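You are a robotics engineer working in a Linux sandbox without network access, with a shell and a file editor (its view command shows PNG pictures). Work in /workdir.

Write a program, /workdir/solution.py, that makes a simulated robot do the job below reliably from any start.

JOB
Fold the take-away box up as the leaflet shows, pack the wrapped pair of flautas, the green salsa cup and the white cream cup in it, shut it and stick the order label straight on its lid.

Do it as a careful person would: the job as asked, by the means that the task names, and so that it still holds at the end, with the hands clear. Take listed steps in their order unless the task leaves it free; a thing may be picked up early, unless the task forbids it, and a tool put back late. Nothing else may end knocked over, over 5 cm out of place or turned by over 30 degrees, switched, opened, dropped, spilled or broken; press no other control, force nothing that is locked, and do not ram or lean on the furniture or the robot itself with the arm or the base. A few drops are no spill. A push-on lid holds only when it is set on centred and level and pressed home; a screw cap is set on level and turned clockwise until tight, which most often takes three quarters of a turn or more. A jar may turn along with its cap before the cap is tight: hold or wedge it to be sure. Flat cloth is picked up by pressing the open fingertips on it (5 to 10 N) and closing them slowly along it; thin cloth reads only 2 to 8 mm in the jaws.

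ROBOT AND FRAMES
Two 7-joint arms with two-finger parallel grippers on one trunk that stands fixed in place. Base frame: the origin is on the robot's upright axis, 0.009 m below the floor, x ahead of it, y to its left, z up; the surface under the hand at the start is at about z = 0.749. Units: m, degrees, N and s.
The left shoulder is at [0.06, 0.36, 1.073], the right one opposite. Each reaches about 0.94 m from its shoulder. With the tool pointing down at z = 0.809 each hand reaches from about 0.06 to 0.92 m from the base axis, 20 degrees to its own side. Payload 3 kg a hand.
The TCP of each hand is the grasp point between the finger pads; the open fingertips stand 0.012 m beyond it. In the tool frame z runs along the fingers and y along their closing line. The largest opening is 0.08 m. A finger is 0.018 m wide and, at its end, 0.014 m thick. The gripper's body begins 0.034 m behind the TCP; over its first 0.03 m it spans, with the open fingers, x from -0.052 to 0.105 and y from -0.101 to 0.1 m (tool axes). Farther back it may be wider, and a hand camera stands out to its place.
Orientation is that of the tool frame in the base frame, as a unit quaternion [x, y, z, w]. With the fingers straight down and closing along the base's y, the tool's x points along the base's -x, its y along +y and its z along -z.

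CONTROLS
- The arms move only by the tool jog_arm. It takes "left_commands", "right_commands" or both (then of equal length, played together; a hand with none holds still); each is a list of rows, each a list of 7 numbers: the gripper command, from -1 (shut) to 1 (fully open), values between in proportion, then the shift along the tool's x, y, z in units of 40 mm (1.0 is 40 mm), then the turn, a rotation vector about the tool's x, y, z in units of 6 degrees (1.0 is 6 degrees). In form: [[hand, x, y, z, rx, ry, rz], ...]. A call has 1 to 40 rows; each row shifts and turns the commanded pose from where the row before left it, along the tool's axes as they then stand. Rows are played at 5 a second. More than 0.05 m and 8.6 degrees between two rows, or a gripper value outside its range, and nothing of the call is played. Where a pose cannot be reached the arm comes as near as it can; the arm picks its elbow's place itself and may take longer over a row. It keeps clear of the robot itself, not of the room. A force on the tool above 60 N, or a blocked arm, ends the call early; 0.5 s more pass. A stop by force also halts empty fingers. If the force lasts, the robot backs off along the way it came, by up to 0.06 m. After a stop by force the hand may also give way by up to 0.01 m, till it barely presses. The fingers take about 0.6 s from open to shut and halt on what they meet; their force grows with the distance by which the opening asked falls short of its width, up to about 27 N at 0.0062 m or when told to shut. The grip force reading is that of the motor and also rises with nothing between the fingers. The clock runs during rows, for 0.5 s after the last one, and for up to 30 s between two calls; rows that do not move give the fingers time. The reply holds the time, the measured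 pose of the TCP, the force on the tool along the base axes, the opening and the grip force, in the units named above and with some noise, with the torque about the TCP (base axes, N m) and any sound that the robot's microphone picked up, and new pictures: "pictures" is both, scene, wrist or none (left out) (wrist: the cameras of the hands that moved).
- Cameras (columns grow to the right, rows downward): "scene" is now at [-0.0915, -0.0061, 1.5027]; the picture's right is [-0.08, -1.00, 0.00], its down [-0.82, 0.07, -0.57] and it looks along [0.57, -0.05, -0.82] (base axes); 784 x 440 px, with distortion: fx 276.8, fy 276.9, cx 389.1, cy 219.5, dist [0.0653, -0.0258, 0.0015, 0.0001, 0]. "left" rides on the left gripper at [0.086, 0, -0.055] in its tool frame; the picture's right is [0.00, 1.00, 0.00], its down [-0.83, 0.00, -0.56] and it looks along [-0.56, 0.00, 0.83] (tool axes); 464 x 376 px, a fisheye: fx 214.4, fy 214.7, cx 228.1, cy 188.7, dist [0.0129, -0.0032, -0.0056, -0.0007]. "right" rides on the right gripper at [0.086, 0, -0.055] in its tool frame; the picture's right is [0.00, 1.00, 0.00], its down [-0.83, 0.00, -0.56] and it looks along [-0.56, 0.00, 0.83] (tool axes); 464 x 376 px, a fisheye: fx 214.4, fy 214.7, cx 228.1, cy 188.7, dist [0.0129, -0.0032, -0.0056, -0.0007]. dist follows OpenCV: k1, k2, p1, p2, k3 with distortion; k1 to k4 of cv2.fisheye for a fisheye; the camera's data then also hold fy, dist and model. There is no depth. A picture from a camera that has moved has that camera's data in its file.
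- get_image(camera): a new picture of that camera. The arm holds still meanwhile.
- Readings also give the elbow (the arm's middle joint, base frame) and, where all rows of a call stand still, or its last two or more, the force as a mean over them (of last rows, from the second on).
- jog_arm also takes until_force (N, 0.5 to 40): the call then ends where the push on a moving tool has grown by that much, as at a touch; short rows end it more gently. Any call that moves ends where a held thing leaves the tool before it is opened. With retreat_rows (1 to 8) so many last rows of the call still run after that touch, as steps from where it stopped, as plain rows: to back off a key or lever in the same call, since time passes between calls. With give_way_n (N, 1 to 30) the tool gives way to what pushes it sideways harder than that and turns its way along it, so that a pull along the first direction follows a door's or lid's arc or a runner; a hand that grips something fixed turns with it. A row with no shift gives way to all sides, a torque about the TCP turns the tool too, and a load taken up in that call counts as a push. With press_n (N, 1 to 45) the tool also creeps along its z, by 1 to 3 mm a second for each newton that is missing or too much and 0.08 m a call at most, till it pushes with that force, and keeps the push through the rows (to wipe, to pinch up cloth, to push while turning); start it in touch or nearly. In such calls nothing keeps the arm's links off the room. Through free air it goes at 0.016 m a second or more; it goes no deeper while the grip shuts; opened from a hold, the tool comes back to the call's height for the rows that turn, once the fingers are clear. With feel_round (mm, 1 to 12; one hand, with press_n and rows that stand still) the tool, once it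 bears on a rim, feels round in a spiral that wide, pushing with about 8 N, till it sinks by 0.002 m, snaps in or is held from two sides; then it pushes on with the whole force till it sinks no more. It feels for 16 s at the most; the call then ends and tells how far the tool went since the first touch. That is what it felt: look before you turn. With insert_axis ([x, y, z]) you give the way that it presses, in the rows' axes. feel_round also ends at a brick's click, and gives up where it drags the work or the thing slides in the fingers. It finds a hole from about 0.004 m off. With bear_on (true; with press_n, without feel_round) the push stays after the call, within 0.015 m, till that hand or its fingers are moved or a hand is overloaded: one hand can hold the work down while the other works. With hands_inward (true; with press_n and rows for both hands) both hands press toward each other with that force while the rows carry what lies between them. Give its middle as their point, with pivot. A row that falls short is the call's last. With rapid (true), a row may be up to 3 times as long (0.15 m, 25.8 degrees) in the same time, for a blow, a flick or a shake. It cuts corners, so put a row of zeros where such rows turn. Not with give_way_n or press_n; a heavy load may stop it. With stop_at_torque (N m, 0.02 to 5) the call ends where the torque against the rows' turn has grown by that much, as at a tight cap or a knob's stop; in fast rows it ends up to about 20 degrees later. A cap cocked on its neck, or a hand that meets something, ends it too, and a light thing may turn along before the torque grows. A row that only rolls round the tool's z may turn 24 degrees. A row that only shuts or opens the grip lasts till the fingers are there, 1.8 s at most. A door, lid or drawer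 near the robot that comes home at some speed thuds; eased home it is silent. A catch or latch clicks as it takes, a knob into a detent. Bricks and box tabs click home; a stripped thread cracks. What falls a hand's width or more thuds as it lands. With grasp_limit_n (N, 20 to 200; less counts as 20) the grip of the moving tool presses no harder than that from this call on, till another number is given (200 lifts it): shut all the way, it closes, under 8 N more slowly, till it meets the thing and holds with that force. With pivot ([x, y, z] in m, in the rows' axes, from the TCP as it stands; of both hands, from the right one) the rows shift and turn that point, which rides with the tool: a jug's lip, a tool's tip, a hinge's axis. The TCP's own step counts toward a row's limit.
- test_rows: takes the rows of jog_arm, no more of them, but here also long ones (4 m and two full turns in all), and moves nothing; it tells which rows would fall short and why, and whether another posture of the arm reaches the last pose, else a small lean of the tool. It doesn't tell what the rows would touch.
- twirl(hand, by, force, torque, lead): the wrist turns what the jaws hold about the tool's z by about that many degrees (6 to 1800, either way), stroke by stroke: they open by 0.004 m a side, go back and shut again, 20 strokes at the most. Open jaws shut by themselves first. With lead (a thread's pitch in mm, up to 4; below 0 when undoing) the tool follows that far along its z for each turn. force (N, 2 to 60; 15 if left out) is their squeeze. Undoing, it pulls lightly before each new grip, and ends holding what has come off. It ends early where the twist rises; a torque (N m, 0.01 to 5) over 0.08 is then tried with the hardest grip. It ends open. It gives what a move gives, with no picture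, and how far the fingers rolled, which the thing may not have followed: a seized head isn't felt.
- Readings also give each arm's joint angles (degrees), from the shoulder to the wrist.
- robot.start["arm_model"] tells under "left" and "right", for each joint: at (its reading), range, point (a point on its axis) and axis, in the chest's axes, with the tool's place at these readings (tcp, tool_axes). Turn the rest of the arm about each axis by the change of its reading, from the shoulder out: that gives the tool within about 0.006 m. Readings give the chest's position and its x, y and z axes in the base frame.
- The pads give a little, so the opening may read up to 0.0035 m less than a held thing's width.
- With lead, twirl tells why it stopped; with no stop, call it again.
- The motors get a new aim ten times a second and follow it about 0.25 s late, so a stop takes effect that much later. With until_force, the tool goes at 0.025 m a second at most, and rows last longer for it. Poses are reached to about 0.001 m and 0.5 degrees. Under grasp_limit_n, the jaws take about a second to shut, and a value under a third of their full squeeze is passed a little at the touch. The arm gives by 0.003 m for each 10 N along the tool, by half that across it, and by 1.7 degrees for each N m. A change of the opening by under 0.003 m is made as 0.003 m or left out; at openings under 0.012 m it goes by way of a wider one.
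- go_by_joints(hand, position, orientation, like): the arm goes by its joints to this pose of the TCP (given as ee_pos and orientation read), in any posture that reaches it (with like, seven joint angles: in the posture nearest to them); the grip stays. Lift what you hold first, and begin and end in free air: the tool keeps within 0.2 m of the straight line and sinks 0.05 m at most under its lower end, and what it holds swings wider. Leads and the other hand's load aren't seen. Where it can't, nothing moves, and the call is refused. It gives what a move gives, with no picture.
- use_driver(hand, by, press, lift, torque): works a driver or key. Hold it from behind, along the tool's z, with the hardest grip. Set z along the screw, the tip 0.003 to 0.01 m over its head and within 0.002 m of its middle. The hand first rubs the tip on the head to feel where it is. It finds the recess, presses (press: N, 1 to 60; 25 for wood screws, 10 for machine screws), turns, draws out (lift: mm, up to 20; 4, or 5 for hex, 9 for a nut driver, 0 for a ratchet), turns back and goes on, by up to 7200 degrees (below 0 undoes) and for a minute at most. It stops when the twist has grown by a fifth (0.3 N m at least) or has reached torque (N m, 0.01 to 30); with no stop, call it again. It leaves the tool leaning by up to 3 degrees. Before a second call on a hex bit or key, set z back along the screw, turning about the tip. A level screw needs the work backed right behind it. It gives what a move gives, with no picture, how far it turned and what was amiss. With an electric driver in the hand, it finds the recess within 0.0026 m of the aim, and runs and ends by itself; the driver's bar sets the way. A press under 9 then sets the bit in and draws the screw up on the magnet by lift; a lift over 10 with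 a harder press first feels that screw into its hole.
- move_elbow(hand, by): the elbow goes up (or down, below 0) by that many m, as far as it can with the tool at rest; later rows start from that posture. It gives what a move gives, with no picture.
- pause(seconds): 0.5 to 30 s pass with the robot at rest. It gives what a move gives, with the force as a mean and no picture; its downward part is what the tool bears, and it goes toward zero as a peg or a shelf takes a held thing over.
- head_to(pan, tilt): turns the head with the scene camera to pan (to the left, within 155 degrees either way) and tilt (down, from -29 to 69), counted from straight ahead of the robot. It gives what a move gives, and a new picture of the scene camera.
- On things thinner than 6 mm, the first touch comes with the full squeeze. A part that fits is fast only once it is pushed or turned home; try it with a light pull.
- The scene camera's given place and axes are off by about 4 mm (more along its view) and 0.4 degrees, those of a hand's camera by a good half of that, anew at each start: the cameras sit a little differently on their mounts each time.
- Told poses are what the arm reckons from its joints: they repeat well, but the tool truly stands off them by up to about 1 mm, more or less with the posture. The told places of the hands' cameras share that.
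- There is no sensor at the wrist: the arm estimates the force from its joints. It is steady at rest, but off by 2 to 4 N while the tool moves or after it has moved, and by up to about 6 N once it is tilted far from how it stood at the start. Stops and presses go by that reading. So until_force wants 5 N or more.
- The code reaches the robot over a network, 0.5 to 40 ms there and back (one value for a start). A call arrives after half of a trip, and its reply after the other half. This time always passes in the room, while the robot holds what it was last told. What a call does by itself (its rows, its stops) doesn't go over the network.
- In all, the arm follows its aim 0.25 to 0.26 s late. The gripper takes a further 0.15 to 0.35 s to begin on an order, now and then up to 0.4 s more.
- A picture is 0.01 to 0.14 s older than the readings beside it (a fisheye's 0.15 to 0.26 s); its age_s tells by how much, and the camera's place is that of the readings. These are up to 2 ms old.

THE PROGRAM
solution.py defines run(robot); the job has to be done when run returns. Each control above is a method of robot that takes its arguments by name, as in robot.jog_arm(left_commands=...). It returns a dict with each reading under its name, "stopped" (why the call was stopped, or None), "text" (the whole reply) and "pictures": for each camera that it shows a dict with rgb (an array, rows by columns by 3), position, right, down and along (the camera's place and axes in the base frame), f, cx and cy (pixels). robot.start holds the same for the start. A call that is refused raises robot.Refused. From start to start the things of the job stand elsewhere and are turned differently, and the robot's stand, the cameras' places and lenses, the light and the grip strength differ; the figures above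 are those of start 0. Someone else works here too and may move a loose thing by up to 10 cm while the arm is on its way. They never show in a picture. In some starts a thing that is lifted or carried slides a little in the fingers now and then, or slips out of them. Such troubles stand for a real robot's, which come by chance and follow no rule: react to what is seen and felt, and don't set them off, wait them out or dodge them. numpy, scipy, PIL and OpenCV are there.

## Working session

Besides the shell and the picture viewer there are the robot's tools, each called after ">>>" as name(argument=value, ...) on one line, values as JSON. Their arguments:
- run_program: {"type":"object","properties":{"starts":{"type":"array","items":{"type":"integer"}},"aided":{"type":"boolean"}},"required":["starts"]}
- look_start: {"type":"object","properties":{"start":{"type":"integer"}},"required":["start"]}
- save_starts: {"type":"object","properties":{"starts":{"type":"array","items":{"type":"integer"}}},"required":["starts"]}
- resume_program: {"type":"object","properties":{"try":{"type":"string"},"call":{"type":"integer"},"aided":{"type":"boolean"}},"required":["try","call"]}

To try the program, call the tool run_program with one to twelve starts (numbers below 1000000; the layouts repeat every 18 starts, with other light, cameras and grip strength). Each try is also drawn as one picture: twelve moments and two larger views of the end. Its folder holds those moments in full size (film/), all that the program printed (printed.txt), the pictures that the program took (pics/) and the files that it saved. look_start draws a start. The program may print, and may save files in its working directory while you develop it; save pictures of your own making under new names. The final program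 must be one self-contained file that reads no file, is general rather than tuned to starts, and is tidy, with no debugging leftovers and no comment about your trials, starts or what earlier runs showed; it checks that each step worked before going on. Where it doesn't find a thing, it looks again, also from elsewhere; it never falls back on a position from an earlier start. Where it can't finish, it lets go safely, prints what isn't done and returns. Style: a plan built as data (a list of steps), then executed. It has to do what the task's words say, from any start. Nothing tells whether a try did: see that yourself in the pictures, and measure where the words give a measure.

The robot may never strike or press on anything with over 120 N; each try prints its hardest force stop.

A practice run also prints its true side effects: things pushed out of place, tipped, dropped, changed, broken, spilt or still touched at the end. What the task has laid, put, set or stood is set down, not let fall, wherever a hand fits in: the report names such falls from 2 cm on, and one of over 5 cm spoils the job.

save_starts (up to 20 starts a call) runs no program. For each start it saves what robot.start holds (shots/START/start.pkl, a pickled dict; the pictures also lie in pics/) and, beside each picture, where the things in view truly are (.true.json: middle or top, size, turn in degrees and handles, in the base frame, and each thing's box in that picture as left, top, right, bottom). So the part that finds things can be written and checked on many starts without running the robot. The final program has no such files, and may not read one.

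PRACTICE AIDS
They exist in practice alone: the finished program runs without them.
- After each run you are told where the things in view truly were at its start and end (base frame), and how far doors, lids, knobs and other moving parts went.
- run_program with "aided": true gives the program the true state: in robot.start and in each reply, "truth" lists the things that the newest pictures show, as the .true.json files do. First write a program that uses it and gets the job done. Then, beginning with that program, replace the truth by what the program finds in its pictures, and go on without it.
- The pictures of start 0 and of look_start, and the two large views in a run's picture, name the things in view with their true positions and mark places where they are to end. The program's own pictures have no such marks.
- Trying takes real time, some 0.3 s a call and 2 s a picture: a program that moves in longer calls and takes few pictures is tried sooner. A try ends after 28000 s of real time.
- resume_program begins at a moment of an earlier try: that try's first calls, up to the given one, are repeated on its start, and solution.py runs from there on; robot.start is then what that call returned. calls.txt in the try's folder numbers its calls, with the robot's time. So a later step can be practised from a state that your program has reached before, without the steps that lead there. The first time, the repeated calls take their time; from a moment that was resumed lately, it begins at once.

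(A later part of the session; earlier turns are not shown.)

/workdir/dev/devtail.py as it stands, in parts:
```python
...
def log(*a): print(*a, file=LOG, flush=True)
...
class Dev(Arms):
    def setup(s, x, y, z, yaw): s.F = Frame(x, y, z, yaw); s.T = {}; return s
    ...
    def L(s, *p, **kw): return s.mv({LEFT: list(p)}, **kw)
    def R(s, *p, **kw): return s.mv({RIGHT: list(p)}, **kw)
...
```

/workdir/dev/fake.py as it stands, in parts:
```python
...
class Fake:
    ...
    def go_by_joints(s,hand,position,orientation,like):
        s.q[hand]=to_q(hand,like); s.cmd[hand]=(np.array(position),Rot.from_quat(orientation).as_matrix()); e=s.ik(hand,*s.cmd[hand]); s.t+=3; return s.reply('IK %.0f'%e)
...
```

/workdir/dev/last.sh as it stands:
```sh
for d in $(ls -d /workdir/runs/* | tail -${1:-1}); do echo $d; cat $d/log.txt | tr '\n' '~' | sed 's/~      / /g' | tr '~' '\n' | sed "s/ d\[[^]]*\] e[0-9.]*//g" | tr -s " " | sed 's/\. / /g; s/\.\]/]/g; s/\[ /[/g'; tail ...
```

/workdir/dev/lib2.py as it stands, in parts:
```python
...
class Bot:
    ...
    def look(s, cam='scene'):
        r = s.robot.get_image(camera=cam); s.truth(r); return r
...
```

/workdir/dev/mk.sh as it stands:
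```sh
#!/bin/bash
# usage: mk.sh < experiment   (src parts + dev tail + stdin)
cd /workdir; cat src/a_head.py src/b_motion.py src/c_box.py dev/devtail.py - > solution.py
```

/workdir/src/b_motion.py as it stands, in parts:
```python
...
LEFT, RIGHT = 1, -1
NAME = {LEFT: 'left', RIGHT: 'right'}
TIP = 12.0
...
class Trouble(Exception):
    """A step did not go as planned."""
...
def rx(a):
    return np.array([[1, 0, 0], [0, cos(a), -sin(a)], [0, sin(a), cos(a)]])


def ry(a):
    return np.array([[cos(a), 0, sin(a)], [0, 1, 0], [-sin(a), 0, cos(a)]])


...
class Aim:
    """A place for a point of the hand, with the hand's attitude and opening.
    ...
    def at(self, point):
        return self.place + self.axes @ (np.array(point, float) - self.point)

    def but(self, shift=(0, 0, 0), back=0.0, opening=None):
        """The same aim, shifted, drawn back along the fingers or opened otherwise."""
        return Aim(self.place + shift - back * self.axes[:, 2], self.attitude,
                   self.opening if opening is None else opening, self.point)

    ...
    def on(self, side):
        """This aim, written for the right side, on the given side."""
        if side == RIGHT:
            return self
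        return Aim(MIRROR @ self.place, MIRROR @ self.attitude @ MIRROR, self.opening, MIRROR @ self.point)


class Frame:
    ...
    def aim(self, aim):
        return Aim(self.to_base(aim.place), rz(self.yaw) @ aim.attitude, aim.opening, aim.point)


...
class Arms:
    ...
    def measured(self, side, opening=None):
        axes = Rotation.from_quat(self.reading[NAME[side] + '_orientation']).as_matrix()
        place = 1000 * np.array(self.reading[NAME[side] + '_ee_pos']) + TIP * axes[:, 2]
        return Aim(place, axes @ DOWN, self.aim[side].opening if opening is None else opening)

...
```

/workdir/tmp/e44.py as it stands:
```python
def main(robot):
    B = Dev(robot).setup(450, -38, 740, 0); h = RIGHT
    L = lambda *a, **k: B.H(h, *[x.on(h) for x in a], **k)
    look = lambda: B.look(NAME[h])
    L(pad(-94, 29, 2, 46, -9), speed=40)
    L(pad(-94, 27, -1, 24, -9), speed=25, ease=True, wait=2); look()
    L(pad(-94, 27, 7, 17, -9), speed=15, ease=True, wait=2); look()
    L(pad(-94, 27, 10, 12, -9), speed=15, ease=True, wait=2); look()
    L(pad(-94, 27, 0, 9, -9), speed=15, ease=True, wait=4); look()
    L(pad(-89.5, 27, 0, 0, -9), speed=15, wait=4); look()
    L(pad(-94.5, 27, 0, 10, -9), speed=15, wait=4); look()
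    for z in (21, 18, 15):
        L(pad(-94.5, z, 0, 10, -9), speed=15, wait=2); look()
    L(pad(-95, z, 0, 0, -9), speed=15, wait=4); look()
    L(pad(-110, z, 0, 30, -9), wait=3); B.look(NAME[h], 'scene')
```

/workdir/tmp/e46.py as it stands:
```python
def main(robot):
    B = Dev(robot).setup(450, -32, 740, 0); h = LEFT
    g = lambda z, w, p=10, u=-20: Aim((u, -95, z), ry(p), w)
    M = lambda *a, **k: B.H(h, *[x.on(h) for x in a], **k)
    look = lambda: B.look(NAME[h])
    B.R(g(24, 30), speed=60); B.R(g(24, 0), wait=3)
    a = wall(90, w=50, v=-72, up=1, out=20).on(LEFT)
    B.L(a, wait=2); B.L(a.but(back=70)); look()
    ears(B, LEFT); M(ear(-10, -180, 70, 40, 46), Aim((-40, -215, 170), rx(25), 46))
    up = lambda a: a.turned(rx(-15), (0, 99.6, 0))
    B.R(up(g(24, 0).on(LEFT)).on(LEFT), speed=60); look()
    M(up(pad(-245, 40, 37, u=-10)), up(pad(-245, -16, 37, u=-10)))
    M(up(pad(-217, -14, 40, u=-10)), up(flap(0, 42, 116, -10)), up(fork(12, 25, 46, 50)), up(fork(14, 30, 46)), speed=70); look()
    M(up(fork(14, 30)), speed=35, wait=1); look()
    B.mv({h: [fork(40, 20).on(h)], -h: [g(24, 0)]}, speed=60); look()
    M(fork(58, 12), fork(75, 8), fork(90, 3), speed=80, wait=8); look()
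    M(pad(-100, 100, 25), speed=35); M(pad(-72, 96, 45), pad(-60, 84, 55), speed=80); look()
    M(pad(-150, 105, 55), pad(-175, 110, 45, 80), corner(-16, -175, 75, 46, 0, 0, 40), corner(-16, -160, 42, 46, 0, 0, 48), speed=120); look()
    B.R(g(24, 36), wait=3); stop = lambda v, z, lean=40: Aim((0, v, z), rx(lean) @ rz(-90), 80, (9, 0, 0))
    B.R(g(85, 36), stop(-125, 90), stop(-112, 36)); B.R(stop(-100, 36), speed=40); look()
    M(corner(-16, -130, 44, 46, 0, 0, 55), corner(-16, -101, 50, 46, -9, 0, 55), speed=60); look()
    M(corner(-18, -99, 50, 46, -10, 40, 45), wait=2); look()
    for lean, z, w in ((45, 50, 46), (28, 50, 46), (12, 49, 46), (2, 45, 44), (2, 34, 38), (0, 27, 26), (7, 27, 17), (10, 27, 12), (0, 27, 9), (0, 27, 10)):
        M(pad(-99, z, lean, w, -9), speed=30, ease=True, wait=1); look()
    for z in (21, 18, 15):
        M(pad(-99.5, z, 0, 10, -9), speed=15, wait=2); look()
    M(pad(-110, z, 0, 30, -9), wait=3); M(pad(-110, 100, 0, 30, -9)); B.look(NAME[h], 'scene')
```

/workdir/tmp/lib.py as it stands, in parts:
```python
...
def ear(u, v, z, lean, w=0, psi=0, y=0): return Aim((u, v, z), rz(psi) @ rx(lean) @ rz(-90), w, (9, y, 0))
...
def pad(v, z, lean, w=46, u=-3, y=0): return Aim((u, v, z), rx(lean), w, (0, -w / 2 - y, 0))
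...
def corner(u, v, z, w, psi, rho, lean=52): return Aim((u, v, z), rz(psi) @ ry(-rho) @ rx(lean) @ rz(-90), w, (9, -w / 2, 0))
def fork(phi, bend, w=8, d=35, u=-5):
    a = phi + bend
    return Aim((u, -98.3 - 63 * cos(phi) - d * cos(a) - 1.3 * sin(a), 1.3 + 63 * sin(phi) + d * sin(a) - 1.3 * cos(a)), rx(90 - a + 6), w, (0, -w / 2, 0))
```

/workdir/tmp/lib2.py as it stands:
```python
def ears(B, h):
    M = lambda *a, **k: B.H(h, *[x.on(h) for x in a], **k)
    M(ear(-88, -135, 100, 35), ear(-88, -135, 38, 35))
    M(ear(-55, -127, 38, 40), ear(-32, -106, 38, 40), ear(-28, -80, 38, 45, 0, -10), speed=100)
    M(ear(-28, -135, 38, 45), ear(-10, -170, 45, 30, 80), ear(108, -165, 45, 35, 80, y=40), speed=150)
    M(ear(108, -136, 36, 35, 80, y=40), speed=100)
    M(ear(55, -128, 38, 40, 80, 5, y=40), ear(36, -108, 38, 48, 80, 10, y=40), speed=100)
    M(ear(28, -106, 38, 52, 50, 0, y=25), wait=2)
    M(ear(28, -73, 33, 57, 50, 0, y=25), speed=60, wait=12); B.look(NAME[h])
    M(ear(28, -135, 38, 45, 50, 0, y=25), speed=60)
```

>>> resume_program(try="045_start14", call=107, aided=true)

```text
start 14: the program ran to its end; ended at 170 s after 30 calls; force stops 1, the hardest at 88 N; side effects: order box right side is still touched; order box right inner is still touched; order box left inner is still touched; picture: runs/046_start14/film.png
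truly, at the start (base frame, m): take-away box middle [0.506, -0.002, 0.741], turned -96.0 degrees; wrapped pair of flautas middle [0.502, 0.328, 0.76], turned -78.0 degrees; take-away box inside top [0.509, -0.003, 0.743], turned -96.0 degrees; green salsa cup middle [0.4, 0.346, 0.76], turned -78.0 degrees; white cream cup middle [0.415, 0.272, 0.76], turned -78.0 degrees; order label middle [0.583, -0.401, 0.815], turned -75.0 degrees; take-away box right wall top middle [0.487, -0.166, 0.741], turned to 0.0 degrees (shut 90.0, open 0.0); take-away box right outer wall middle [0.491, -0.131, 0.741], turned to 0.0 degrees (shut 90.0, open 0.0); take-away box right inner wall middle [0.483, -0.2, 0.741], turned to 0.0 degrees (shut 90.0, open 0.0); take-away box left inner wall middle [0.528, 0.196, 0.741], turned to 0.0 degrees (shut 90.0, open 0.0); pink prep board middle [0.447, 0.317, 0.743], turned -78.0 degrees; take-away box right back ear middle [0.583, -0.134, 0.741], turned to 0.0 degrees (shut 90.0, open 0.0); take-away box left wall top middle [0.524, 0.162, 0.741], turned to 0.0 degrees (shut 90.0, open 0.0); take-away box left outer wall middle [0.52, 0.127, 0.741], turned to 0.0 degrees (shut 90.0, open 0.0); take-away box right front ear middle [0.401, -0.113, 0.741], turned to -0.0 degrees (shut 90.0, open 0.0); take-away box left front ear middle [0.428, 0.13, 0.741], turned to -0.0 degrees (shut 90.0, open 0.0)
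truly, at the end (base frame, m): take-away box middle [0.451, -0.046, 0.752], turned -88.0 degrees; wrapped pair of flautas middle [0.502, 0.328, 0.76], turned -78.0 degrees; take-away box inside top [0.455, -0.046, 0.753], turned -88.0 degrees; green salsa cup middle [0.4, 0.346, 0.76], turned -78.0 degrees; white cream cup middle [0.415, 0.272, 0.76], turned -78.0 degrees; order label middle [0.583, -0.401, 0.815], turned -75.0 degrees; take-away box right inner wall middle [0.459, -0.138, 0.784], turned to 95.6 degrees (shut 90.0, open 0.0); take-away box right outer wall middle [0.459, -0.144, 0.783], turned to 90.2 degrees (shut 90.0, open 0.0); take-away box right front ear middle [0.424, -0.142, 0.79], turned to 89.8 degrees (shut 90.0, open 0.0); take-away box left inner wall middle [0.452, 0.141, 0.785], turned to 3.9 degrees (shut 90.0, open 0.0); take-away box right wall top middle [0.465, -0.141, 0.815], turned to 84.8 degrees (shut 90.0, open 0.0); take-away box left wall top middle [0.448, 0.117, 0.76], turned to 38.3 degrees (shut 90.0, open 0.0); take-away box left outer wall middle [0.448, 0.083, 0.755], turned to 5.1 degrees (shut 90.0, open 0.0); take-away box front wall middle [0.394, -0.048, 0.794], turned to 85.8 degrees (shut 90.0, open 0.0); take-away box left front ear middle [0.416, 0.058, 0.791], turned to 68.5 degrees (shut 90.0, open 0.0); take-away box left back ear middle [0.49, 0.058, 0.777], turned to 71.2 degrees (shut 90.0, open 0.0)
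truly, parts that move: take-away box right wall top turns from 90 (shut) to 0 (open) degrees: 0 at the start, 0 to 99 on the way, 84.8 at the end; take-away box right outer wall turns from 90 (shut) to 0 (open) degrees: 0 at the start, 0 to 90.4 on the way, 90.2 at the end; take-away box right inner wall turns from 90 (shut) to 0 (open) degrees: 0 at the start, 0 to 109.2 on the way, 95.6 at the end; take-away box left inner wall turns from 90 (shut) to 0 (open) degrees: 0 at the start, -1.2 to 11.3 on the way, 3.9 at the end; take-away box right back ear turns from 90 (shut) to 0 (open) degrees: 0 at the start, 0 to 90 on the way, 89.6 at the end; take-away box left wall top turns from 90 (shut) to 0 (open) degrees: 0 at the start, 0 to 63.9 on the way, 38.3 at the end; take-away box left outer wall turns from 90 (shut) to 0 (open) degrees: 0 at the start, 0 to 90.4 on the way, 5.1 at the end; take-away box right front ear turns from 90 (shut) to 0 (open) degrees: -0 at the start, -0 to 90 on the way, 89.8 at the end
```

```bash
cd /workdir && dev/last.sh 1 | sed 's/ RBE=.*//'
```

```text
/workdir/runs/046_start14
t124 R [-20 -95 24] w30.4 F[-1.1 4.7 11.2] 
t126 R [-20 -95 24] w9.2 F[-1.7 6.4 11.6] 
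t128 L [-61.5 72 42.3] w50.4 F[1.4 0.3 -0.9] 
t129 L [-61.5 95.9 108.1] w50.4 F[0.7 -0.5 0.3] box [0 -4 1] y0 t0 BW=88 FW=90
t134 L [-88 135 38] w0.0 F[3 0.6 1.9] 
t136 L [-28 80 38] w0.0 F[2.7 2.9 2.2] 
t138 L [108 165 45] w79.2 F[1.3 -0.1 1.6] 
t139 L [108 136 36] w79.2 F[2.8 0.9 3.5] 
t141 L [36 108 38] w79.4 F[5.1 0.5 1.6] 
t142 L [28 106 38] w50.4 F[4.5 1.9 3.7] 
t146 L [28 73 33] w50.2 F[5 2.5 3.8] box [-1 -6 1] y0 t0 BW^88 FW=90 LBE=130 LFE=124
t147 L [28 135 38] w50.4 F[3.6 0.6 3.5] 
t151 L [-40 215 170] w46.2 F[1.2 1 0.8] 
t152 R [-20 -101.4 24.4] w9.2 F[-1.4 1.2 14.5] box [-1 -8 26] y1 t14 BW=88 FW=90 RIW=98 ROW=90 RWT=82
t153 L [-10 237.4 73.7] w46.2 F[1.4 -0.4 1.2] 
t156 L [-5 165.5 112.4] w46.4 F[3 2.7 1.9] box [0 -10 27] y0 t15 FW=88 LBE=71 LFE=69 LIW=11 LOW=13 LWT=12
t157 L [-5 165.5 112.4] w9.0 F[2.8 1.2 1.9] box [0 -10 28] y0 t16 BW=88 FW=87 LBE=71 LFE=69 LIW=8 LOW=14 LWT=10 RIW=98 ROW=90 RWT=83
t159 L [-5 165.2 71.5] w4.8 F[2.8 8.9 1.9] ; R [-20 -95 24] w9.5 F[-0.7 -4.8 16 ] box [0 -6 4] y0 t2 BW^84 FW=85 LBE=77 LFE=75 LOW=30 LWT=29
t163 L [-5 97.8 99.3] w8.1 F[0.3 1.8 4.2] box [0 -6 1] y0 t0 BW^87 LBE=88 LFE=88 LIW=2 LOW=78 LWT=25 RFE=90 RIW=96 ROW=90 RWT=84
t164 L [-3 100 100] w46.2 F[1.6 1.6 1.1] 
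t165 L [-3 60 84] w46.2 F[3.6 3.7 6 ] box [1 -6 1] y0 t0 BW^87 LBE=90 LFE=90 LIW=9 LOW=90 LWT=64 RFE=90 RIW=96 ROW=90 RWT=85
t170 L [-16 160 42] w46.0 F[0.8 2.3 3.8] stopped in row 20 (left hand): the force on the tool passed its limit at 88 N (the readings are from after the stop); the commanded pose is now the measured one
TROUBLE stopped in row 20 (left hand): the force on the tool passed its limit at 88 N (the readings are from after the stop); the commanded pose is now the measured one
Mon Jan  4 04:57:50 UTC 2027
```

View /workdir/runs/046_start14/film.png

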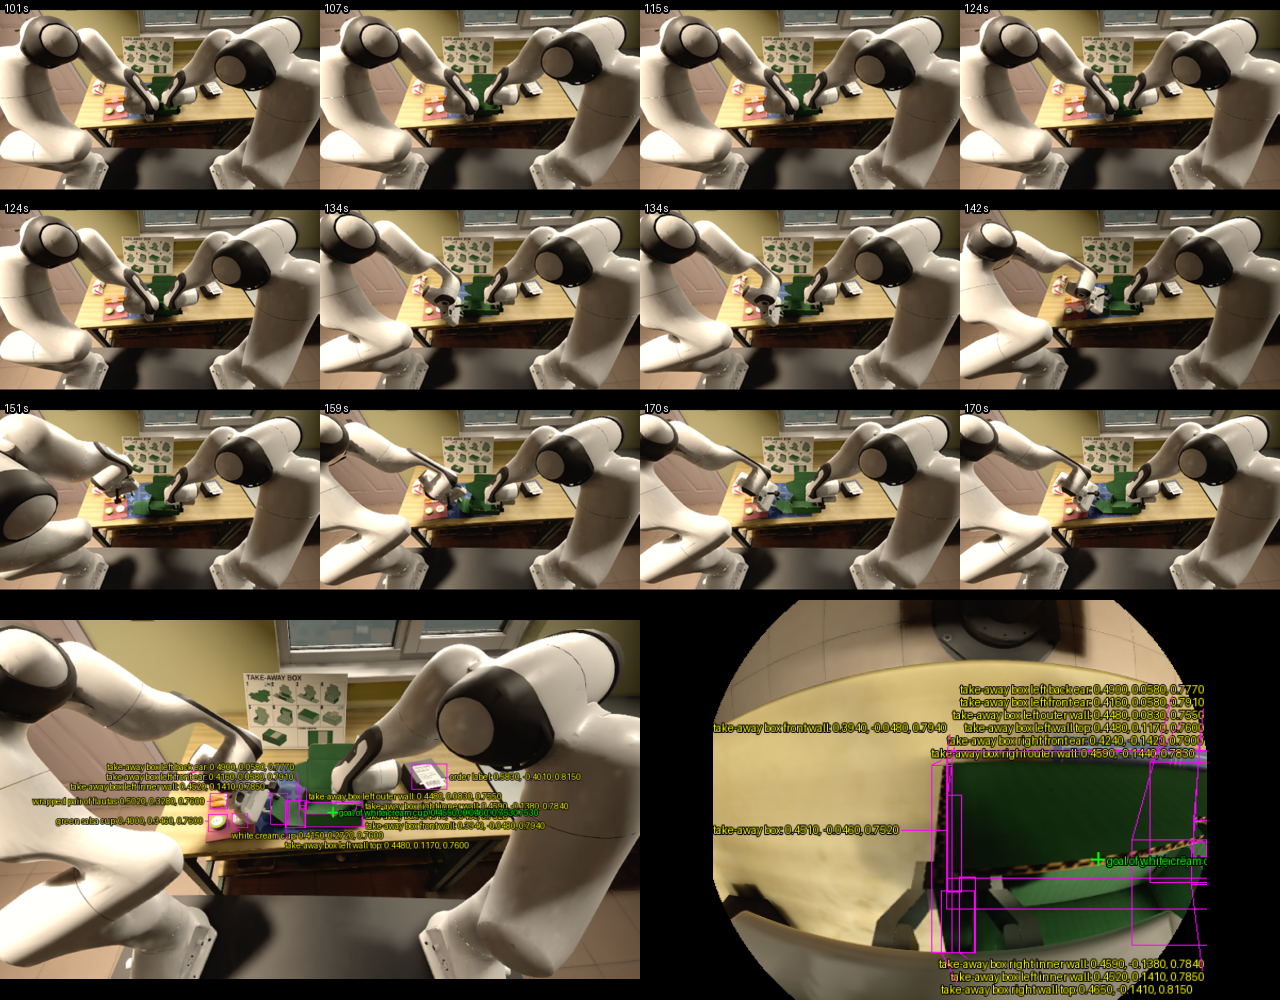

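```bash
cd /workdir
sed -i 's/ear(28, -73, 33, 57, 50, 0, y=25)/ear(25, -68, 33, 57, 50, 0, y=25)/; s/ear(28, /ear(25, /g' tmp/lib2.py
python - <<'E'
s=open('tmp/e46.py').read()
s=s.replace("g(24,","g(29,").replace("p=10, u=-20","p=8, u=-20").replace("setup(450, -32, 740, 0)","setup(450, -33, 740, 0)")
s=s.replace("pad(-60, 84, 55), speed=80); look()","pad(-60, 82, 55), speed=80, wait=8); look()").replace("fork(90, 3), speed=80, wait=8)","fork(90, 3), speed=80)")
s=s.replace("M(pad(-150, 105, 55), pad(-175, 110, 45, 80), corner(-16, -175, 75, 46, 0, 0, 40), corner(-16, -160, 42, 46, 0, 0, 48), speed=120); look()",
"M(pad(-150, 110, 55), pad(-175, 130, 45), corner(-16, -180, 130, 46, 0, 0, 38), speed=150); look(); M(corner(-16, -180, 62, 46, 0, 0, 38), corner(-16, -160, 42, 46, 0, 0, 48), speed=80); look()")
open('tmp/e46.py','w').write(s)
E
cat tmp/lib.py tmp/lib2.py tmp/e46.py | dev/mk.sh; grep -h "truly, at the end" runs/045_start14/*.txt | head -1 | cut -c1-100; sed -n 1,4p runs/046_start14/log.txt
```

```text
t124 R [-20. -95.  24.] d[ 2.7 -2.7 -0.5] e0.3 w30.4 F[-1.1  4.7 11.2] 
t126 R [-20. -95.  24.] d[ 1.9 -1.7 -0.5] e0.5 w9.2 F[-1.7  6.4 11.6] 
t128 L [-61.5  72.   42.3] d[-0.1  0.6  0.6] e0.6 w50.4 F[ 1.4  0.3 -0.9] 
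t129 L [-61.5  95.9 108.1] d[-0.6  0.  -0.5] e0.3 w50.4 F[ 0.7 -0.5  0.3] 
```

```bash
cd /workdir && sed -i 's/setup(450, -33, 740, 0)/setup(450, -34, 740, 0)/; s/Aim((u, -95, z), ry(p), w)/Aim((u, -94, z), ry(p), w)/' tmp/e46.py; cat tmp/lib.py tmp/lib2.py tmp/e46.py | dev/mk.sh
```

```text
(no output)
```

>>> resume_program(try="045_start14", call=107, aided=true)

```text
start 14: the program ran to its end; ended at 188 s after 46 calls; force stops 1, the hardest at 68 N; side effects: order box right side is still touched; order box left side is still touched; order box right dust is still touched; picture: runs/047_start14/film.png
truly, at the start (base frame, m): take-away box middle [0.506, -0.002, 0.741], turned -96.0 degrees; wrapped pair of flautas middle [0.502, 0.328, 0.76], turned -78.0 degrees; take-away box inside top [0.509, -0.003, 0.743], turned -96.0 degrees; green salsa cup middle [0.4, 0.346, 0.76], turned -78.0 degrees; white cream cup middle [0.415, 0.272, 0.76], turned -78.0 degrees; order label middle [0.583, -0.401, 0.815], turned -75.0 degrees; take-away box right wall top middle [0.487, -0.166, 0.741], turned to 0.0 degrees (shut 90.0, open 0.0); take-away box right outer wall middle [0.491, -0.131, 0.741], turned to 0.0 degrees (shut 90.0, open 0.0); take-away box right inner wall middle [0.483, -0.2, 0.741], turned to 0.0 degrees (shut 90.0, open 0.0); take-away box left inner wall middle [0.528, 0.196, 0.741], turned to 0.0 degrees (shut 90.0, open 0.0); pink prep board middle [0.447, 0.317, 0.743], turned -78.0 degrees; take-away box right back ear middle [0.583, -0.134, 0.741], turned to 0.0 degrees (shut 90.0, open 0.0); take-away box left wall top middle [0.524, 0.162, 0.741], turned to 0.0 degrees (shut 90.0, open 0.0); take-away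 box left outer wall middle [0.52, 0.127, 0.741], turned to 0.0 degrees (shut 90.0, open 0.0); take-away box right front ear middle [0.401, -0.113, 0.741], turned to -0.0 degrees (shut 90.0, open 0.0); take-away box left front ear middle [0.428, 0.13, 0.741], turned to -0.0 degrees (shut 90.0, open 0.0)
truly, at the end (base frame, m): take-away box middle [0.465, -0.068, 0.785], turned -83.0 degrees; wrapped pair of flautas middle [0.502, 0.328, 0.76], turned -78.0 degrees; take-away box inside top [0.467, -0.068, 0.788], turned -83.0 degrees; green salsa cup middle [0.4, 0.346, 0.76], turned -78.0 degrees; white cream cup middle [0.415, 0.272, 0.76], turned -78.0 degrees; take-away box right outer wall middle [0.459, -0.17, 0.802], turned to 90.4 degrees (shut 90.0, open 0.0); take-away box right inner wall middle [0.457, -0.163, 0.803], turned to 99.5 degrees (shut 90.0, open 0.0); take-away box left outer wall middle [0.435, 0.028, 0.82], turned to 84.0 degrees (shut 90.0, open 0.0); take-away box right wall top middle [0.441, -0.171, 0.828], turned to 79.8 degrees (shut 90.0, open 0.0); take-away box left wall top middle [0.415, 0.024, 0.848], turned to 34.5 degrees (shut 90.0, open 0.0); take-away box left front ear middle [0.406, 0.02, 0.8], turned to 88.9 degrees (shut 90.0, open 0.0); take-away box left inner wall middle [0.401, 0.003, 0.871], turned to 1.0 degrees (shut 90.0, open 0.0); take-away box front wall middle [0.395, -0.076, 0.775], turned to 86.9 degrees (shut 90.0, open 0.0); take-away box left lid wing middle [0.435, 0.026, 0.933], turned to -1.4 degrees (shut 90.0, open 0.0); take-away box back wall middle [0.498, -0.07, 0.846], turned to 88.6 degrees (shut 90.0, open 0.0); take-away box right lid wing middle [0.461, -0.192, 0.911], turned to 1.5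 degrees (shut 90.0, open 0.0)
truly, parts that move: take-away box right wall top turns from 90 (shut) to 0 (open) degrees: 0 at the start, 0 to 81.6 on the way, 79.8 at the end; take-away box right outer wall turns from 90 (shut) to 0 (open) degrees: 0 at the start, 0 to 90.4 on the way, 90.4 at the end; take-away box right inner wall turns from 90 (shut) to 0 (open) degrees: 0 at the start, 0 to 100.6 on the way, 99.5 at the end; take-away box left inner wall turns from 90 (shut) to 0 (open) degrees: 0 at the start, 0 to 12.8 on the way, 1 at the end; take-away box right back ear turns from 90 (shut) to 0 (open) degrees: 0 at the start, 0 to 90 on the way, 90 at the end; take-away box left wall top turns from 90 (shut) to 0 (open) degrees: 0 at the start, 0 to 70 on the way, 34.5 at the end; take-away box left outer wall turns from 90 (shut) to 0 (open) degrees: 0 at the start, 0 to 90.4 on the way, 84 at the end; take-away box right front ear turns from 90 (shut) to 0 (open) degrees: -0 at the start, -0 to 90.5 on the way, 90 at the end
```

```bash
cd /workdir && dev/last.sh 1 | sed 's/ R[BFI][EW]=.*//' | grep -E "box|TROU|stop|heard|reach"
```

```text
t130 L [-61.5 95.9 108.1] w50.4 F[2.4 0.4 0.4] box [0 -5 2] y0 t0 BW=88 FW=90
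t147 L [25 68 33] w50.4 F[4.7 2.6 3.4] box [1 -5 1] y0 t0 BW^88 FW=90 LBE=131 LFE=137
t153 R [-20 -101.7 29.5] w9.2 F[0.1 0.6 -0.4] box [0 -10 26] y0 t15 BW=88 FW=89
t157 L [-5 165.5 112.4] w46.4 F[2.3 3.1 2.1] box [1 -10 28] y0 t15 LBE=72 LFE=76 LIW=10 LOW=14 LWT=11
t158 L [-5 165.5 112.4] w9.0 F[3 1.4 2.5] box [1 -10 28] y0 t16 FW=89 LBE=72 LFE=76 LIW=8 LOW=16 LWT=8
t160 L [-5 165.2 71.5] w9.2 F[3.3 2.9 0.5] ; R [-20 -94 29] w9.2 F[-0.4 -3.3 1.1] box [1 -4 6] y0 t2 BW^82 LBE=73 LFE=77 LIW=13 LOW=23 LWT=31
t162 L [-5 97.8 99.3] w8.4 F[0 1.6 0.2] box [1 -5 1] y0 t0 BW^87 LBE=88 LFE=88 LIW=3 LOW=81 LWT=18
t166 L [-3 60 82] w46.4 F[4.2 3.6 6.4] box [2 -6 1] y0 t0 BW^87 LBE=90 LFE=90 LIW=9 LOW=90 LWT=70
t171 L [-16 180 130] w46.4 F[3.3 0.6 2.8] box [1 -5 1] y0 t0 BW=87 FW=87 LWT=36
t172 L [-16 160 42] w46.4 F[4.3 0.5 3 ] box [1 -5 1] y0 t0 BW^87 LBE=84 LFE=84 LOW=46 LWT=36
t179 R [0 -100 36] w79.6 F[0.3 -0.4 1.5] box [13 -8 1] y7 t0 BW^87 LBE=84 LFE=84 LOW=45 LWT=35
t181 L [-16 101 50] w46.4 F[4.2 1.5 2.3] box [13 -7 11] y10 t6 FW=87 LBE=86 LOW=60 LWT=35
t182 L [-18 99 50] w46.4 F[3.6 2.4 3.3] left hand out of reach, approached as far as the arm can: row 3 (row 3: joint 6 at its end (1 is at the shoulder); short by 0.003 m and 6.0 degrees) box [16 -6 16] y6 t8 LBE=86 LFE=86 LOW=59 LWT=35
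t185 L [-9 99 50] w45.5 F[12.3 23.5 6 ] the right forearm leant on something, up to 5 N box [17 -17 57] y7 t35 BW=88 FW=87 LBE=91 LOW=90 LWT=35
t186 L [-9 99 50] w44.7 F[15.6 36.3 9.7] the right forearm leant on something, up to 4 N box [15 -24 53] y7 t34 FW=87 LBE=95 LOW=90 LWT=35
t188 L [-9 99 49] w46.2 F[5.1 2.2 0.8] the right forearm leant on something, up to 16 N | stopped in row 3 (left hand): the force on the tool passed its limit at 68 N (the readings are from after the stop); the commanded pose is now the measured one
TROUBLE stopped in row 3 (left hand): the force on the tool passed its limit at 68 N (the readings are from after the stop); the commanded pose is now the measured one
```

```bash
cd /workdir && cat > dev/jl.py <<'E'
import sys,glob,re
d=sorted(glob.glob('/workdir/runs/%s*'%sys.argv[1]))[-1]
J=[l for l in open(d+'/joints.txt')]; i=0
for l in open(d+'/log.txt'):
    if l[0]!='t': continue
    for m in re.finditer(r'([LR]) (\[[^]]*\])',l):
        if len(sys.argv)<3 or m[1]==sys.argv[2]: print(l.split()[0],m[1],re.sub(r'\.\d?| +',' ',m[2]).replace('  ',' '),[round(x) for x in eval(J[i][J[i].rfind('['):])])
        i+=1
E
python dev/jl.py 047 L; python dev/jl.py 040 R | sed -n 7,28p
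```

```text
t129 L [-61 72 42 ] [1, 27, 40, 150, 24, -4, -77]
t130 L [-61 95 108 ] [-21, 13, 62, 155, 29, 7, -80]
t136 L [-88 135 38 ] [-19, 27, 52, 149, 108, 10, 11]
t137 L [-28 80 38 ] [-14, 35, 46, 137, 123, 16, 0]
t139 L [108 165 45 ] [-16, 30, 36, 135, 59, 19, 49]
t140 L [108 136 36 ] [-13, 34, 37, 133, 60, 16, 50]
t142 L [ 36 108 38 ] [-25, 37, 48, 139, 68, 22, 30]
t143 L [ 25 106 38 ] [-31, 44, 54, 138, 86, 16, 17]
t147 L [25 68 33 ] [-29, 51, 55, 134, 91, 16, 10]
t149 L [ 25 135 38 ] [-30, 38, 53, 141, 81, 14, 24]
t152 L [-40 215 170 ] [-33, -21, 56, 158, 66, 45, -30]
t154 L [-10 237 73 ] [-38, 15, 59, 155, 38, 13, -17]
t157 L [ -5 165 112 ] [-55, 25, 80, 152, 47, 13, -23]
t158 L [ -5 165 112 ] [-55, 27, 78, 153, 46, 12, -26]
t160 L [ -5 165 71 ] [-45, 34, 67, 151, 44, 5, -28]
t162 L [-5 97 99 ] [16, 14, 20, 141, -5, 25, 41]
t163 L [ -3 100 100 ] [-13, 18, 50, 145, 38, 12, -2]
t166 L [-3 60 82 ] [-43, 62, 75, 144, 48, -6, -39]
t171 L [-16 180 130 ] [-50, 13, 70, 150, 63, 27, 51]
t172 L [-16 160 42 ] [-46, 47, 61, 144, 62, 9, 33]
t181 L [-16 101 50 ] [-54, 86, 75, 141, 66, -24, 18]
t182 L [-18 99 50 ] [-48, 75, 63, 153, 10, -33, 64]
t185 L [-9 99 50 ] [-56, 75, 63, 138, -16, 24, 20]
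t186 L [-9 99 50 ] [-46, 60, 63, 135, -16, 29, 29]
t188 L [-9 99 49 ] [-43, 57, 62, 132, -17, 35, 31]
t47 R [ -88 -135 38 ] [13, 13, 10, 157, 98, 30, 18]
t49 R [-28 -80 38 ] [12, 20, 11, 147, 111, 35, 15]
t51 R [ 108 -165 45 ] [8, 23, 2, 136, 71, 36, 36]
t52 R [ 108 -136 36 ] [12, 25, 3, 135, 75, 34, 36]
t53 R [ 36 -108 38 ] [7, 24, 6, 141, 78, 47, 21]
t55 R [ 28 -106 38 ] [6, 25, 8, 142, 91, 47, 18]
t58 R [ 28 -73 33 ] [6, 28, 10, 140, 95, 51, 14]
t60 R [ 28 -135 38 ] [6, 22, 6, 144, 87, 42, 21]
t63 R [ -40 -215 170 ] [6, -16, 4, 162, 45, 38, -27]
t65 R [ -10 -237 83 ] [8, 4, 3, 155, 59, 29, -43]
t68 R [ -5 -168 125 ] [8, -1, 5, 152, 70, 42, -47]
t69 R [ -5 -168 125 ] [7, 1, 4, 152, 70, 42, -50]
t71 R [ -5 -165 71 ] [9, 11, 6, 150, 76, 35, -56]
t74 R [ -5 -97 99 ] [30, 8, 0, 149, 7, 22, 24]
t75 R [ -3 -100 100 ] [18, 7, 13, 148, 61, 23, -26]
t77 R [ -3 -60 80 ] [9, 14, 12, 144, 94, 47, -64]
t81 R [ 20 -160 42 ] [2, 26, 4, 135, 79, 47, 25]
t83 R [ 20 -103 37 ] [5, 33, 5, 128, 74, 55, 24]
t84 R [ -15 -102 37 ] [5, 29, 7, 134, 78, 53, 20]
t85 R [-16 -95 37 ] [5, 29, 8, 136, 83, 51, 20]
t86 R [-16 -95 37 ] [3, 26, 9, 141, 102, 48, 14]
t87 R [-20 -95 53 ] [4, 22, 10, 145, 103, 47, 14]
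```

View /workdir/runs/047_start14/film.png

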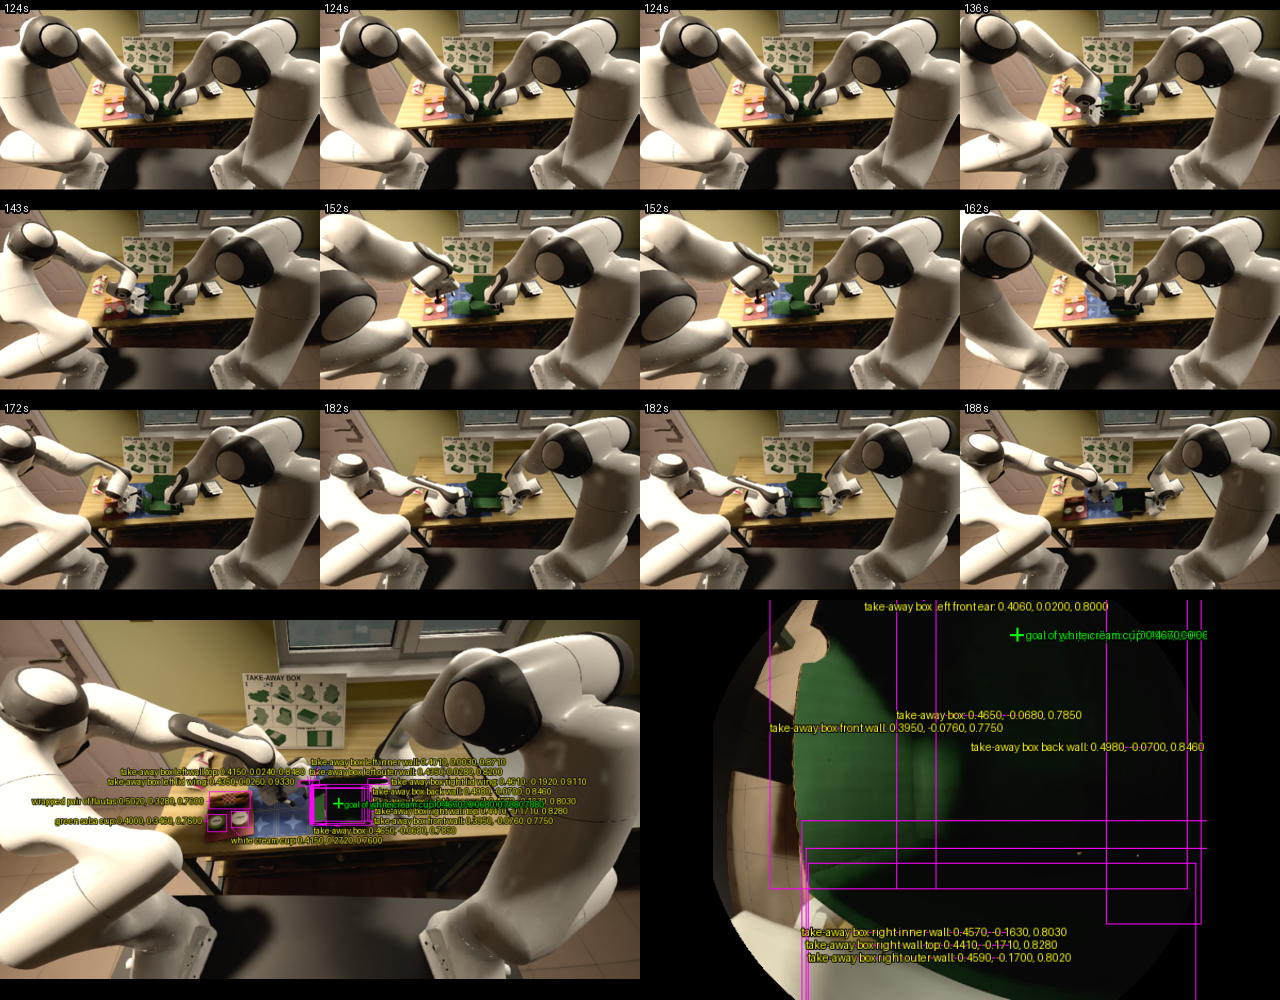

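```bash
cd /workdir
cat >> src/b_motion.py <<'E'

    def settle_arm(self, side, aim, like):
        """Takes the hand to an aim by the arm's joints, into a posture like the given one."""
        self.reading = self.robot.go_by_joints(
            hand=NAME[side], position=(aim.at((0, 0, -TIP)) / 1000).tolist(),
            orientation=Rotation.from_matrix(aim.axes).as_quat().tolist(), like=like)
        self.aim[side] = self.measured(side)
        if self.reading['stopped']:
            raise Trouble(self.reading['stopped'])
E
python - <<'E'
s=open('tmp/e46.py').read()
s=s.replace("setup(450, -34, 740, 0)","setup(450, -38, 740, 0)").replace("Aim((u, -94, z), ry(p), w)","Aim((u, -91, z), ry(p), w)")
s=s.replace("    ears(B, LEFT);","    B.L(a.but((0, 50, 20), back=70)); B.settle_arm(LEFT, B.F.aim(ear(-88, -145, 140, 35).on(LEFT)), [10, 0, 8, 155, 90, 30, 15]); log('  ', B.reading['t'], B.reading['left_joint angles'])\n    ears(B, LEFT);")
a=s.index("    B.R(g(29, 36), wait=3)"); b=s.index("    for z in (21")
s=s[:a]+'''    M(corner(-16, -130, 44, 46, 0, 0, 55), corner(-16, -101, 50, 46, -9, 0, 55), speed=60); look()
    M(corner(-18, -101, 50, 46, -10, 40, 45), wait=2); look()
    M(pad(-100, 50, 45, 46, -9), pad(-100, 36, 38, 46, -9), speed=40); look()
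    B.R(g(29, 36), wait=3); look(); B.R(Aim((-20, -100, 75), rx(15), 36), Aim((-30, -220, 150), rx(15), 36), speed=100); look()
    for lean, z, w in ((20, 38, 46), (4, 36, 42), (0, 27, 26), (7, 27, 17), (10, 27, 12), (0, 27, 9), (0, 27, 10)):
        M(pad(-100, z, lean, w, -9), speed=30, ease=True, wait=1); look()
'''+s[b:]
open('tmp/e46.py','w').write(s)
E
cat tmp/lib.py tmp/lib2.py tmp/e46.py | dev/mk.sh
```

```text
(no output)
```

>>> resume_program(try="045_start14", call=107, aided=true)

```text
start 14: the program ran to its end; ended at 136 s after 8 calls; force stops 1, the hardest at 112 N; side effects: order box left front ear is still touched; order box right side is still touched; order box right inner is still touched; order box right roll is still touched; picture: runs/048_start14/film.png
truly, at the start (base frame, m): take-away box middle [0.506, -0.002, 0.741], turned -96.0 degrees; wrapped pair of flautas middle [0.502, 0.328, 0.76], turned -78.0 degrees; take-away box inside top [0.509, -0.003, 0.743], turned -96.0 degrees; green salsa cup middle [0.4, 0.346, 0.76], turned -78.0 degrees; white cream cup middle [0.415, 0.272, 0.76], turned -78.0 degrees; order label middle [0.583, -0.401, 0.815], turned -75.0 degrees; take-away box right wall top middle [0.487, -0.166, 0.741], turned to 0.0 degrees (shut 90.0, open 0.0); take-away box right outer wall middle [0.491, -0.131, 0.741], turned to 0.0 degrees (shut 90.0, open 0.0); take-away box right inner wall middle [0.483, -0.2, 0.741], turned to 0.0 degrees (shut 90.0, open 0.0); take-away box left inner wall middle [0.528, 0.196, 0.741], turned to 0.0 degrees (shut 90.0, open 0.0); pink prep board middle [0.447, 0.317, 0.743], turned -78.0 degrees; take-away box right back ear middle [0.583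, -0.134, 0.741], turned to 0.0 degrees (shut 90.0, open 0.0); take-away box left wall top middle [0.524, 0.162, 0.741], turned to 0.0 degrees (shut 90.0, open 0.0); take-away box left outer wall middle [0.52, 0.127, 0.741], turned to 0.0 degrees (shut 90.0, open 0.0); take-away box right front ear middle [0.401, -0.113, 0.741], turned to -0.0 degrees (shut 90.0, open 0.0); take-away box left front ear middle [0.428, 0.13, 0.741], turned to -0.0 degrees (shut 90.0, open 0.0)
truly, at the end (base frame, m): take-away box middle [0.451, -0.04, 0.742], turned -90.0 degrees; wrapped pair of flautas middle [0.502, 0.328, 0.76], turned -78.0 degrees; take-away box inside top [0.455, -0.04, 0.743], turned -90.0 degrees; green salsa cup middle [0.4, 0.346, 0.76], turned -78.0 degrees; white cream cup middle [0.415, 0.272, 0.76], turned -78.0 degrees; order label middle [0.583, -0.401, 0.815], turned -75.0 degrees; take-away box right front ear middle [0.417, -0.135, 0.772], turned to 89.6 degrees (shut 90.0, open 0.0); take-away box right inner wall middle [0.451, -0.132, 0.775], turned to 99.5 degrees (shut 90.0, open 0.0); take-away box right outer wall middle [0.451, -0.138, 0.774], turned to 89.8 degrees (shut 90.0, open 0.0); take-away box right wall top middle [0.451, -0.135, 0.805], turned to 80.9 degrees (shut 90.0, open 0.0); take-away box left front ear middle [0.391, 0.082, 0.771], turned to 4.3 degrees (shut 90.0, open 0.0); take-away box right back ear middle [0.486, -0.135, 0.773], turned to 89.6 degrees (shut 90.0, open 0.0); take-away box front wall middle [0.389, -0.04, 0.773], turned to 89.9 degrees (shut 90.0, open 0.0); take-away box left wall top middle [0.45, 0.125, 0.742], turned to 1.0 degrees (shut 90.0, open 0.0); take-away box left outer wall middle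 [0.45, 0.09, 0.741], turned to 0.4 degrees (shut 90.0, open 0.0); take-away box left inner wall middle [0.45, 0.159, 0.743], turned to 1.1 degrees (shut 90.0, open 0.0)
truly, parts that move: take-away box right wall top turns from 90 (shut) to 0 (open) degrees: 0 at the start, 0 to 80.9 on the way, 80.9 at the end; take-away box right outer wall turns from 90 (shut) to 0 (open) degrees: 0 at the start, 0 to 89.8 on the way, 89.8 at the end; take-away box right inner wall turns from 90 (shut) to 0 (open) degrees: 0 at the start, 0 to 99.8 on the way, 99.5 at the end; take-away box left inner wall turns from 90 (shut) to 0 (open) degrees: 0 at the start, 0 to 1.1 on the way, 1.1 at the end; take-away box right back ear turns from 90 (shut) to 0 (open) degrees: 0 at the start, 0 to 89.6 on the way, 89.6 at the end; take-away box left wall top turns from 90 (shut) to 0 (open) degrees: 0 at the start, 0 to 1 on the way, 1 at the end; take-away box left outer wall turns from 90 (shut) to 0 (open) degrees: 0 at the start, 0 to 0.4 on the way, 0.4 at the end; take-away box right front ear turns from 90 (shut) to 0 (open) degrees: -0 at the start, -0 to 89.6 on the way, 89.6 at the end
```

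```bash
cd /workdir && dev/last.sh 1 | sed 's/ R[BFI][EW]=.*//' | grep -E "box|TROU|stop|heard|reach|Error|, "
```

```text
t129 L [-61.5 95.9 108.1] w50.4 F[1.3 -0.3 -0.2] box [0 -2 1] y0 t0 BW=88 FW=90
 134.2 [5.8, -7.5, 29.8, 160.5, 85.1, 31.4, 48.1]
t136 L [-88 135 38] w50.4 F[2.5 -0.4 5.8] stopped in row 3 (left hand): the force on the tool passed its limit at 112 N (the readings are from after the stop); the commanded pose is now the measured one
TROUBLE stopped in row 3 (left hand): the force on the tool passed its limit at 112 N (the readings are from after the stop); the commanded pose is now the measured one
```

```bash
cd /workdir && sed -i 's/M(ear(-88, -135, 100, 35), ear(-88, -135, 38, 35))/M(ear(-88, -135, 90, 35)); M(ear(-88, -135, 38, 35), speed=80)/' tmp/lib2.py && sed -i 's/a.but((0, 50, 20), back=70))/a.but((0, 50, 20), back=70, opening=0))/' tmp/e46.py && cat tmp/lib.py tmp/lib2.py tmp/e46.py | dev/mk.sh
```

```text
(no output)
```

>>> resume_program(try="045_start14", call=107, aided=true)

```text
start 14: the program ran to its end; ended at 205 s after 73 calls; force stops 0; side effects: none; picture: runs/049_start14/film.png
truly, at the start (base frame, m): take-away box middle [0.506, -0.002, 0.741], turned -96.0 degrees; wrapped pair of flautas middle [0.502, 0.328, 0.76], turned -78.0 degrees; take-away box inside top [0.509, -0.003, 0.743], turned -96.0 degrees; green salsa cup middle [0.4, 0.346, 0.76], turned -78.0 degrees; white cream cup middle [0.415, 0.272, 0.76], turned -78.0 degrees; order label middle [0.583, -0.401, 0.815], turned -75.0 degrees; take-away box right wall top middle [0.487, -0.166, 0.741], turned to 0.0 degrees (shut 90.0, open 0.0); take-away box right outer wall middle [0.491, -0.131, 0.741], turned to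 0.0 degrees (shut 90.0, open 0.0); take-away box right inner wall middle [0.483, -0.2, 0.741], turned to 0.0 degrees (shut 90.0, open 0.0); take-away box left inner wall middle [0.528, 0.196, 0.741], turned to 0.0 degrees (shut 90.0, open 0.0); pink prep board middle [0.447, 0.317, 0.743], turned -78.0 degrees; take-away box right back ear middle [0.583, -0.134, 0.741], turned to 0.0 degrees (shut 90.0, open 0.0); take-away box left wall top middle [0.524, 0.162, 0.741], turned to 0.0 degrees (shut 90.0, open 0.0); take-away box left outer wall middle [0.52, 0.127, 0.741], turned to 0.0 degrees (shut 90.0, open 0.0); take-away box right front ear middle [0.401, -0.113, 0.741], turned to -0.0 degrees (shut 90.0, open 0.0); take-away box left front ear middle [0.428, 0.13, 0.741], turned to -0.0 degrees (shut 90.0, open 0.0)
truly, at the end (base frame, m): take-away box middle [0.451, -0.039, 0.741], turned -90.0 degrees; wrapped pair of flautas middle [0.502, 0.328, 0.76], turned -78.0 degrees; take-away box inside top [0.455, -0.039, 0.743], turned -90.0 degrees; green salsa cup middle [0.4, 0.346, 0.76], turned -78.0 degrees; white cream cup middle [0.415, 0.272, 0.76], turned -78.0 degrees; order label middle [0.583, -0.401, 0.815], turned -75.0 degrees; take-away box left wall top middle [0.451, 0.057, 0.805], turned to 82.6 degrees (shut 90.0, open 0.0); take-away box left lid wing middle [0.515, 0.072, 0.865], turned to -1.4 degrees (shut 90.0, open 0.0); take-away box left inner wall middle [0.451, 0.053, 0.774], turned to 96.7 degrees (shut 90.0, open 0.0); take-away box left outer wall middle [0.451, 0.06, 0.773], turned to 89.6 degrees (shut 90.0, open 0.0); take-away box left front ear middle [0.416, 0.056, 0.772], turned to 89.5 degrees (shut 90.0, open 0.0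); take-away box lid middle [0.515, -0.039, 0.864], turned to -0.7 degrees (shut 90.0, open 0.0); take-away box front wall middle [0.389, -0.039, 0.772], turned to 89.2 degrees (shut 90.0, open 0.0); take-away box back wall middle [0.513, -0.039, 0.773], turned to 89.2 degrees (shut 90.0, open 0.0); take-away box right lid wing middle [0.515, -0.149, 0.865], turned to 0.0 degrees (shut 90.0, open 0.0); take-away box tuck flap middle [0.517, -0.039, 0.952], turned to 1.2 degrees (shut 90.0, open 0.0)
truly, parts that move: take-away box right wall top turns from 90 (shut) to 0 (open) degrees: 0 at the start, 0 to 80.7 on the way, 79.7 at the end; take-away box right outer wall turns from 90 (shut) to 0 (open) degrees: 0 at the start, 0 to 90.3 on the way, 89.6 at the end; take-away box right inner wall turns from 90 (shut) to 0 (open) degrees: 0 at the start, 0 to 100.6 on the way, 99.5 at the end; take-away box left inner wall turns from 90 (shut) to 0 (open) degrees: 0 at the start, 0 to 108.5 on the way, 96.7 at the end; take-away box right back ear turns from 90 (shut) to 0 (open) degrees: 0 at the start, 0 to 89.8 on the way, 89.6 at the end; take-away box left wall top turns from 90 (shut) to 0 (open) degrees: 0 at the start, 0 to 99.6 on the way, 82.6 at the end; take-away box left outer wall turns from 90 (shut) to 0 (open) degrees: 0 at the start, 0 to 90.4 on the way, 89.6 at the end; take-away box right front ear turns from 90 (shut) to 0 (open) degrees: -0 at the start, -0 to 89.8 on the way, 89.5 at the end
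```

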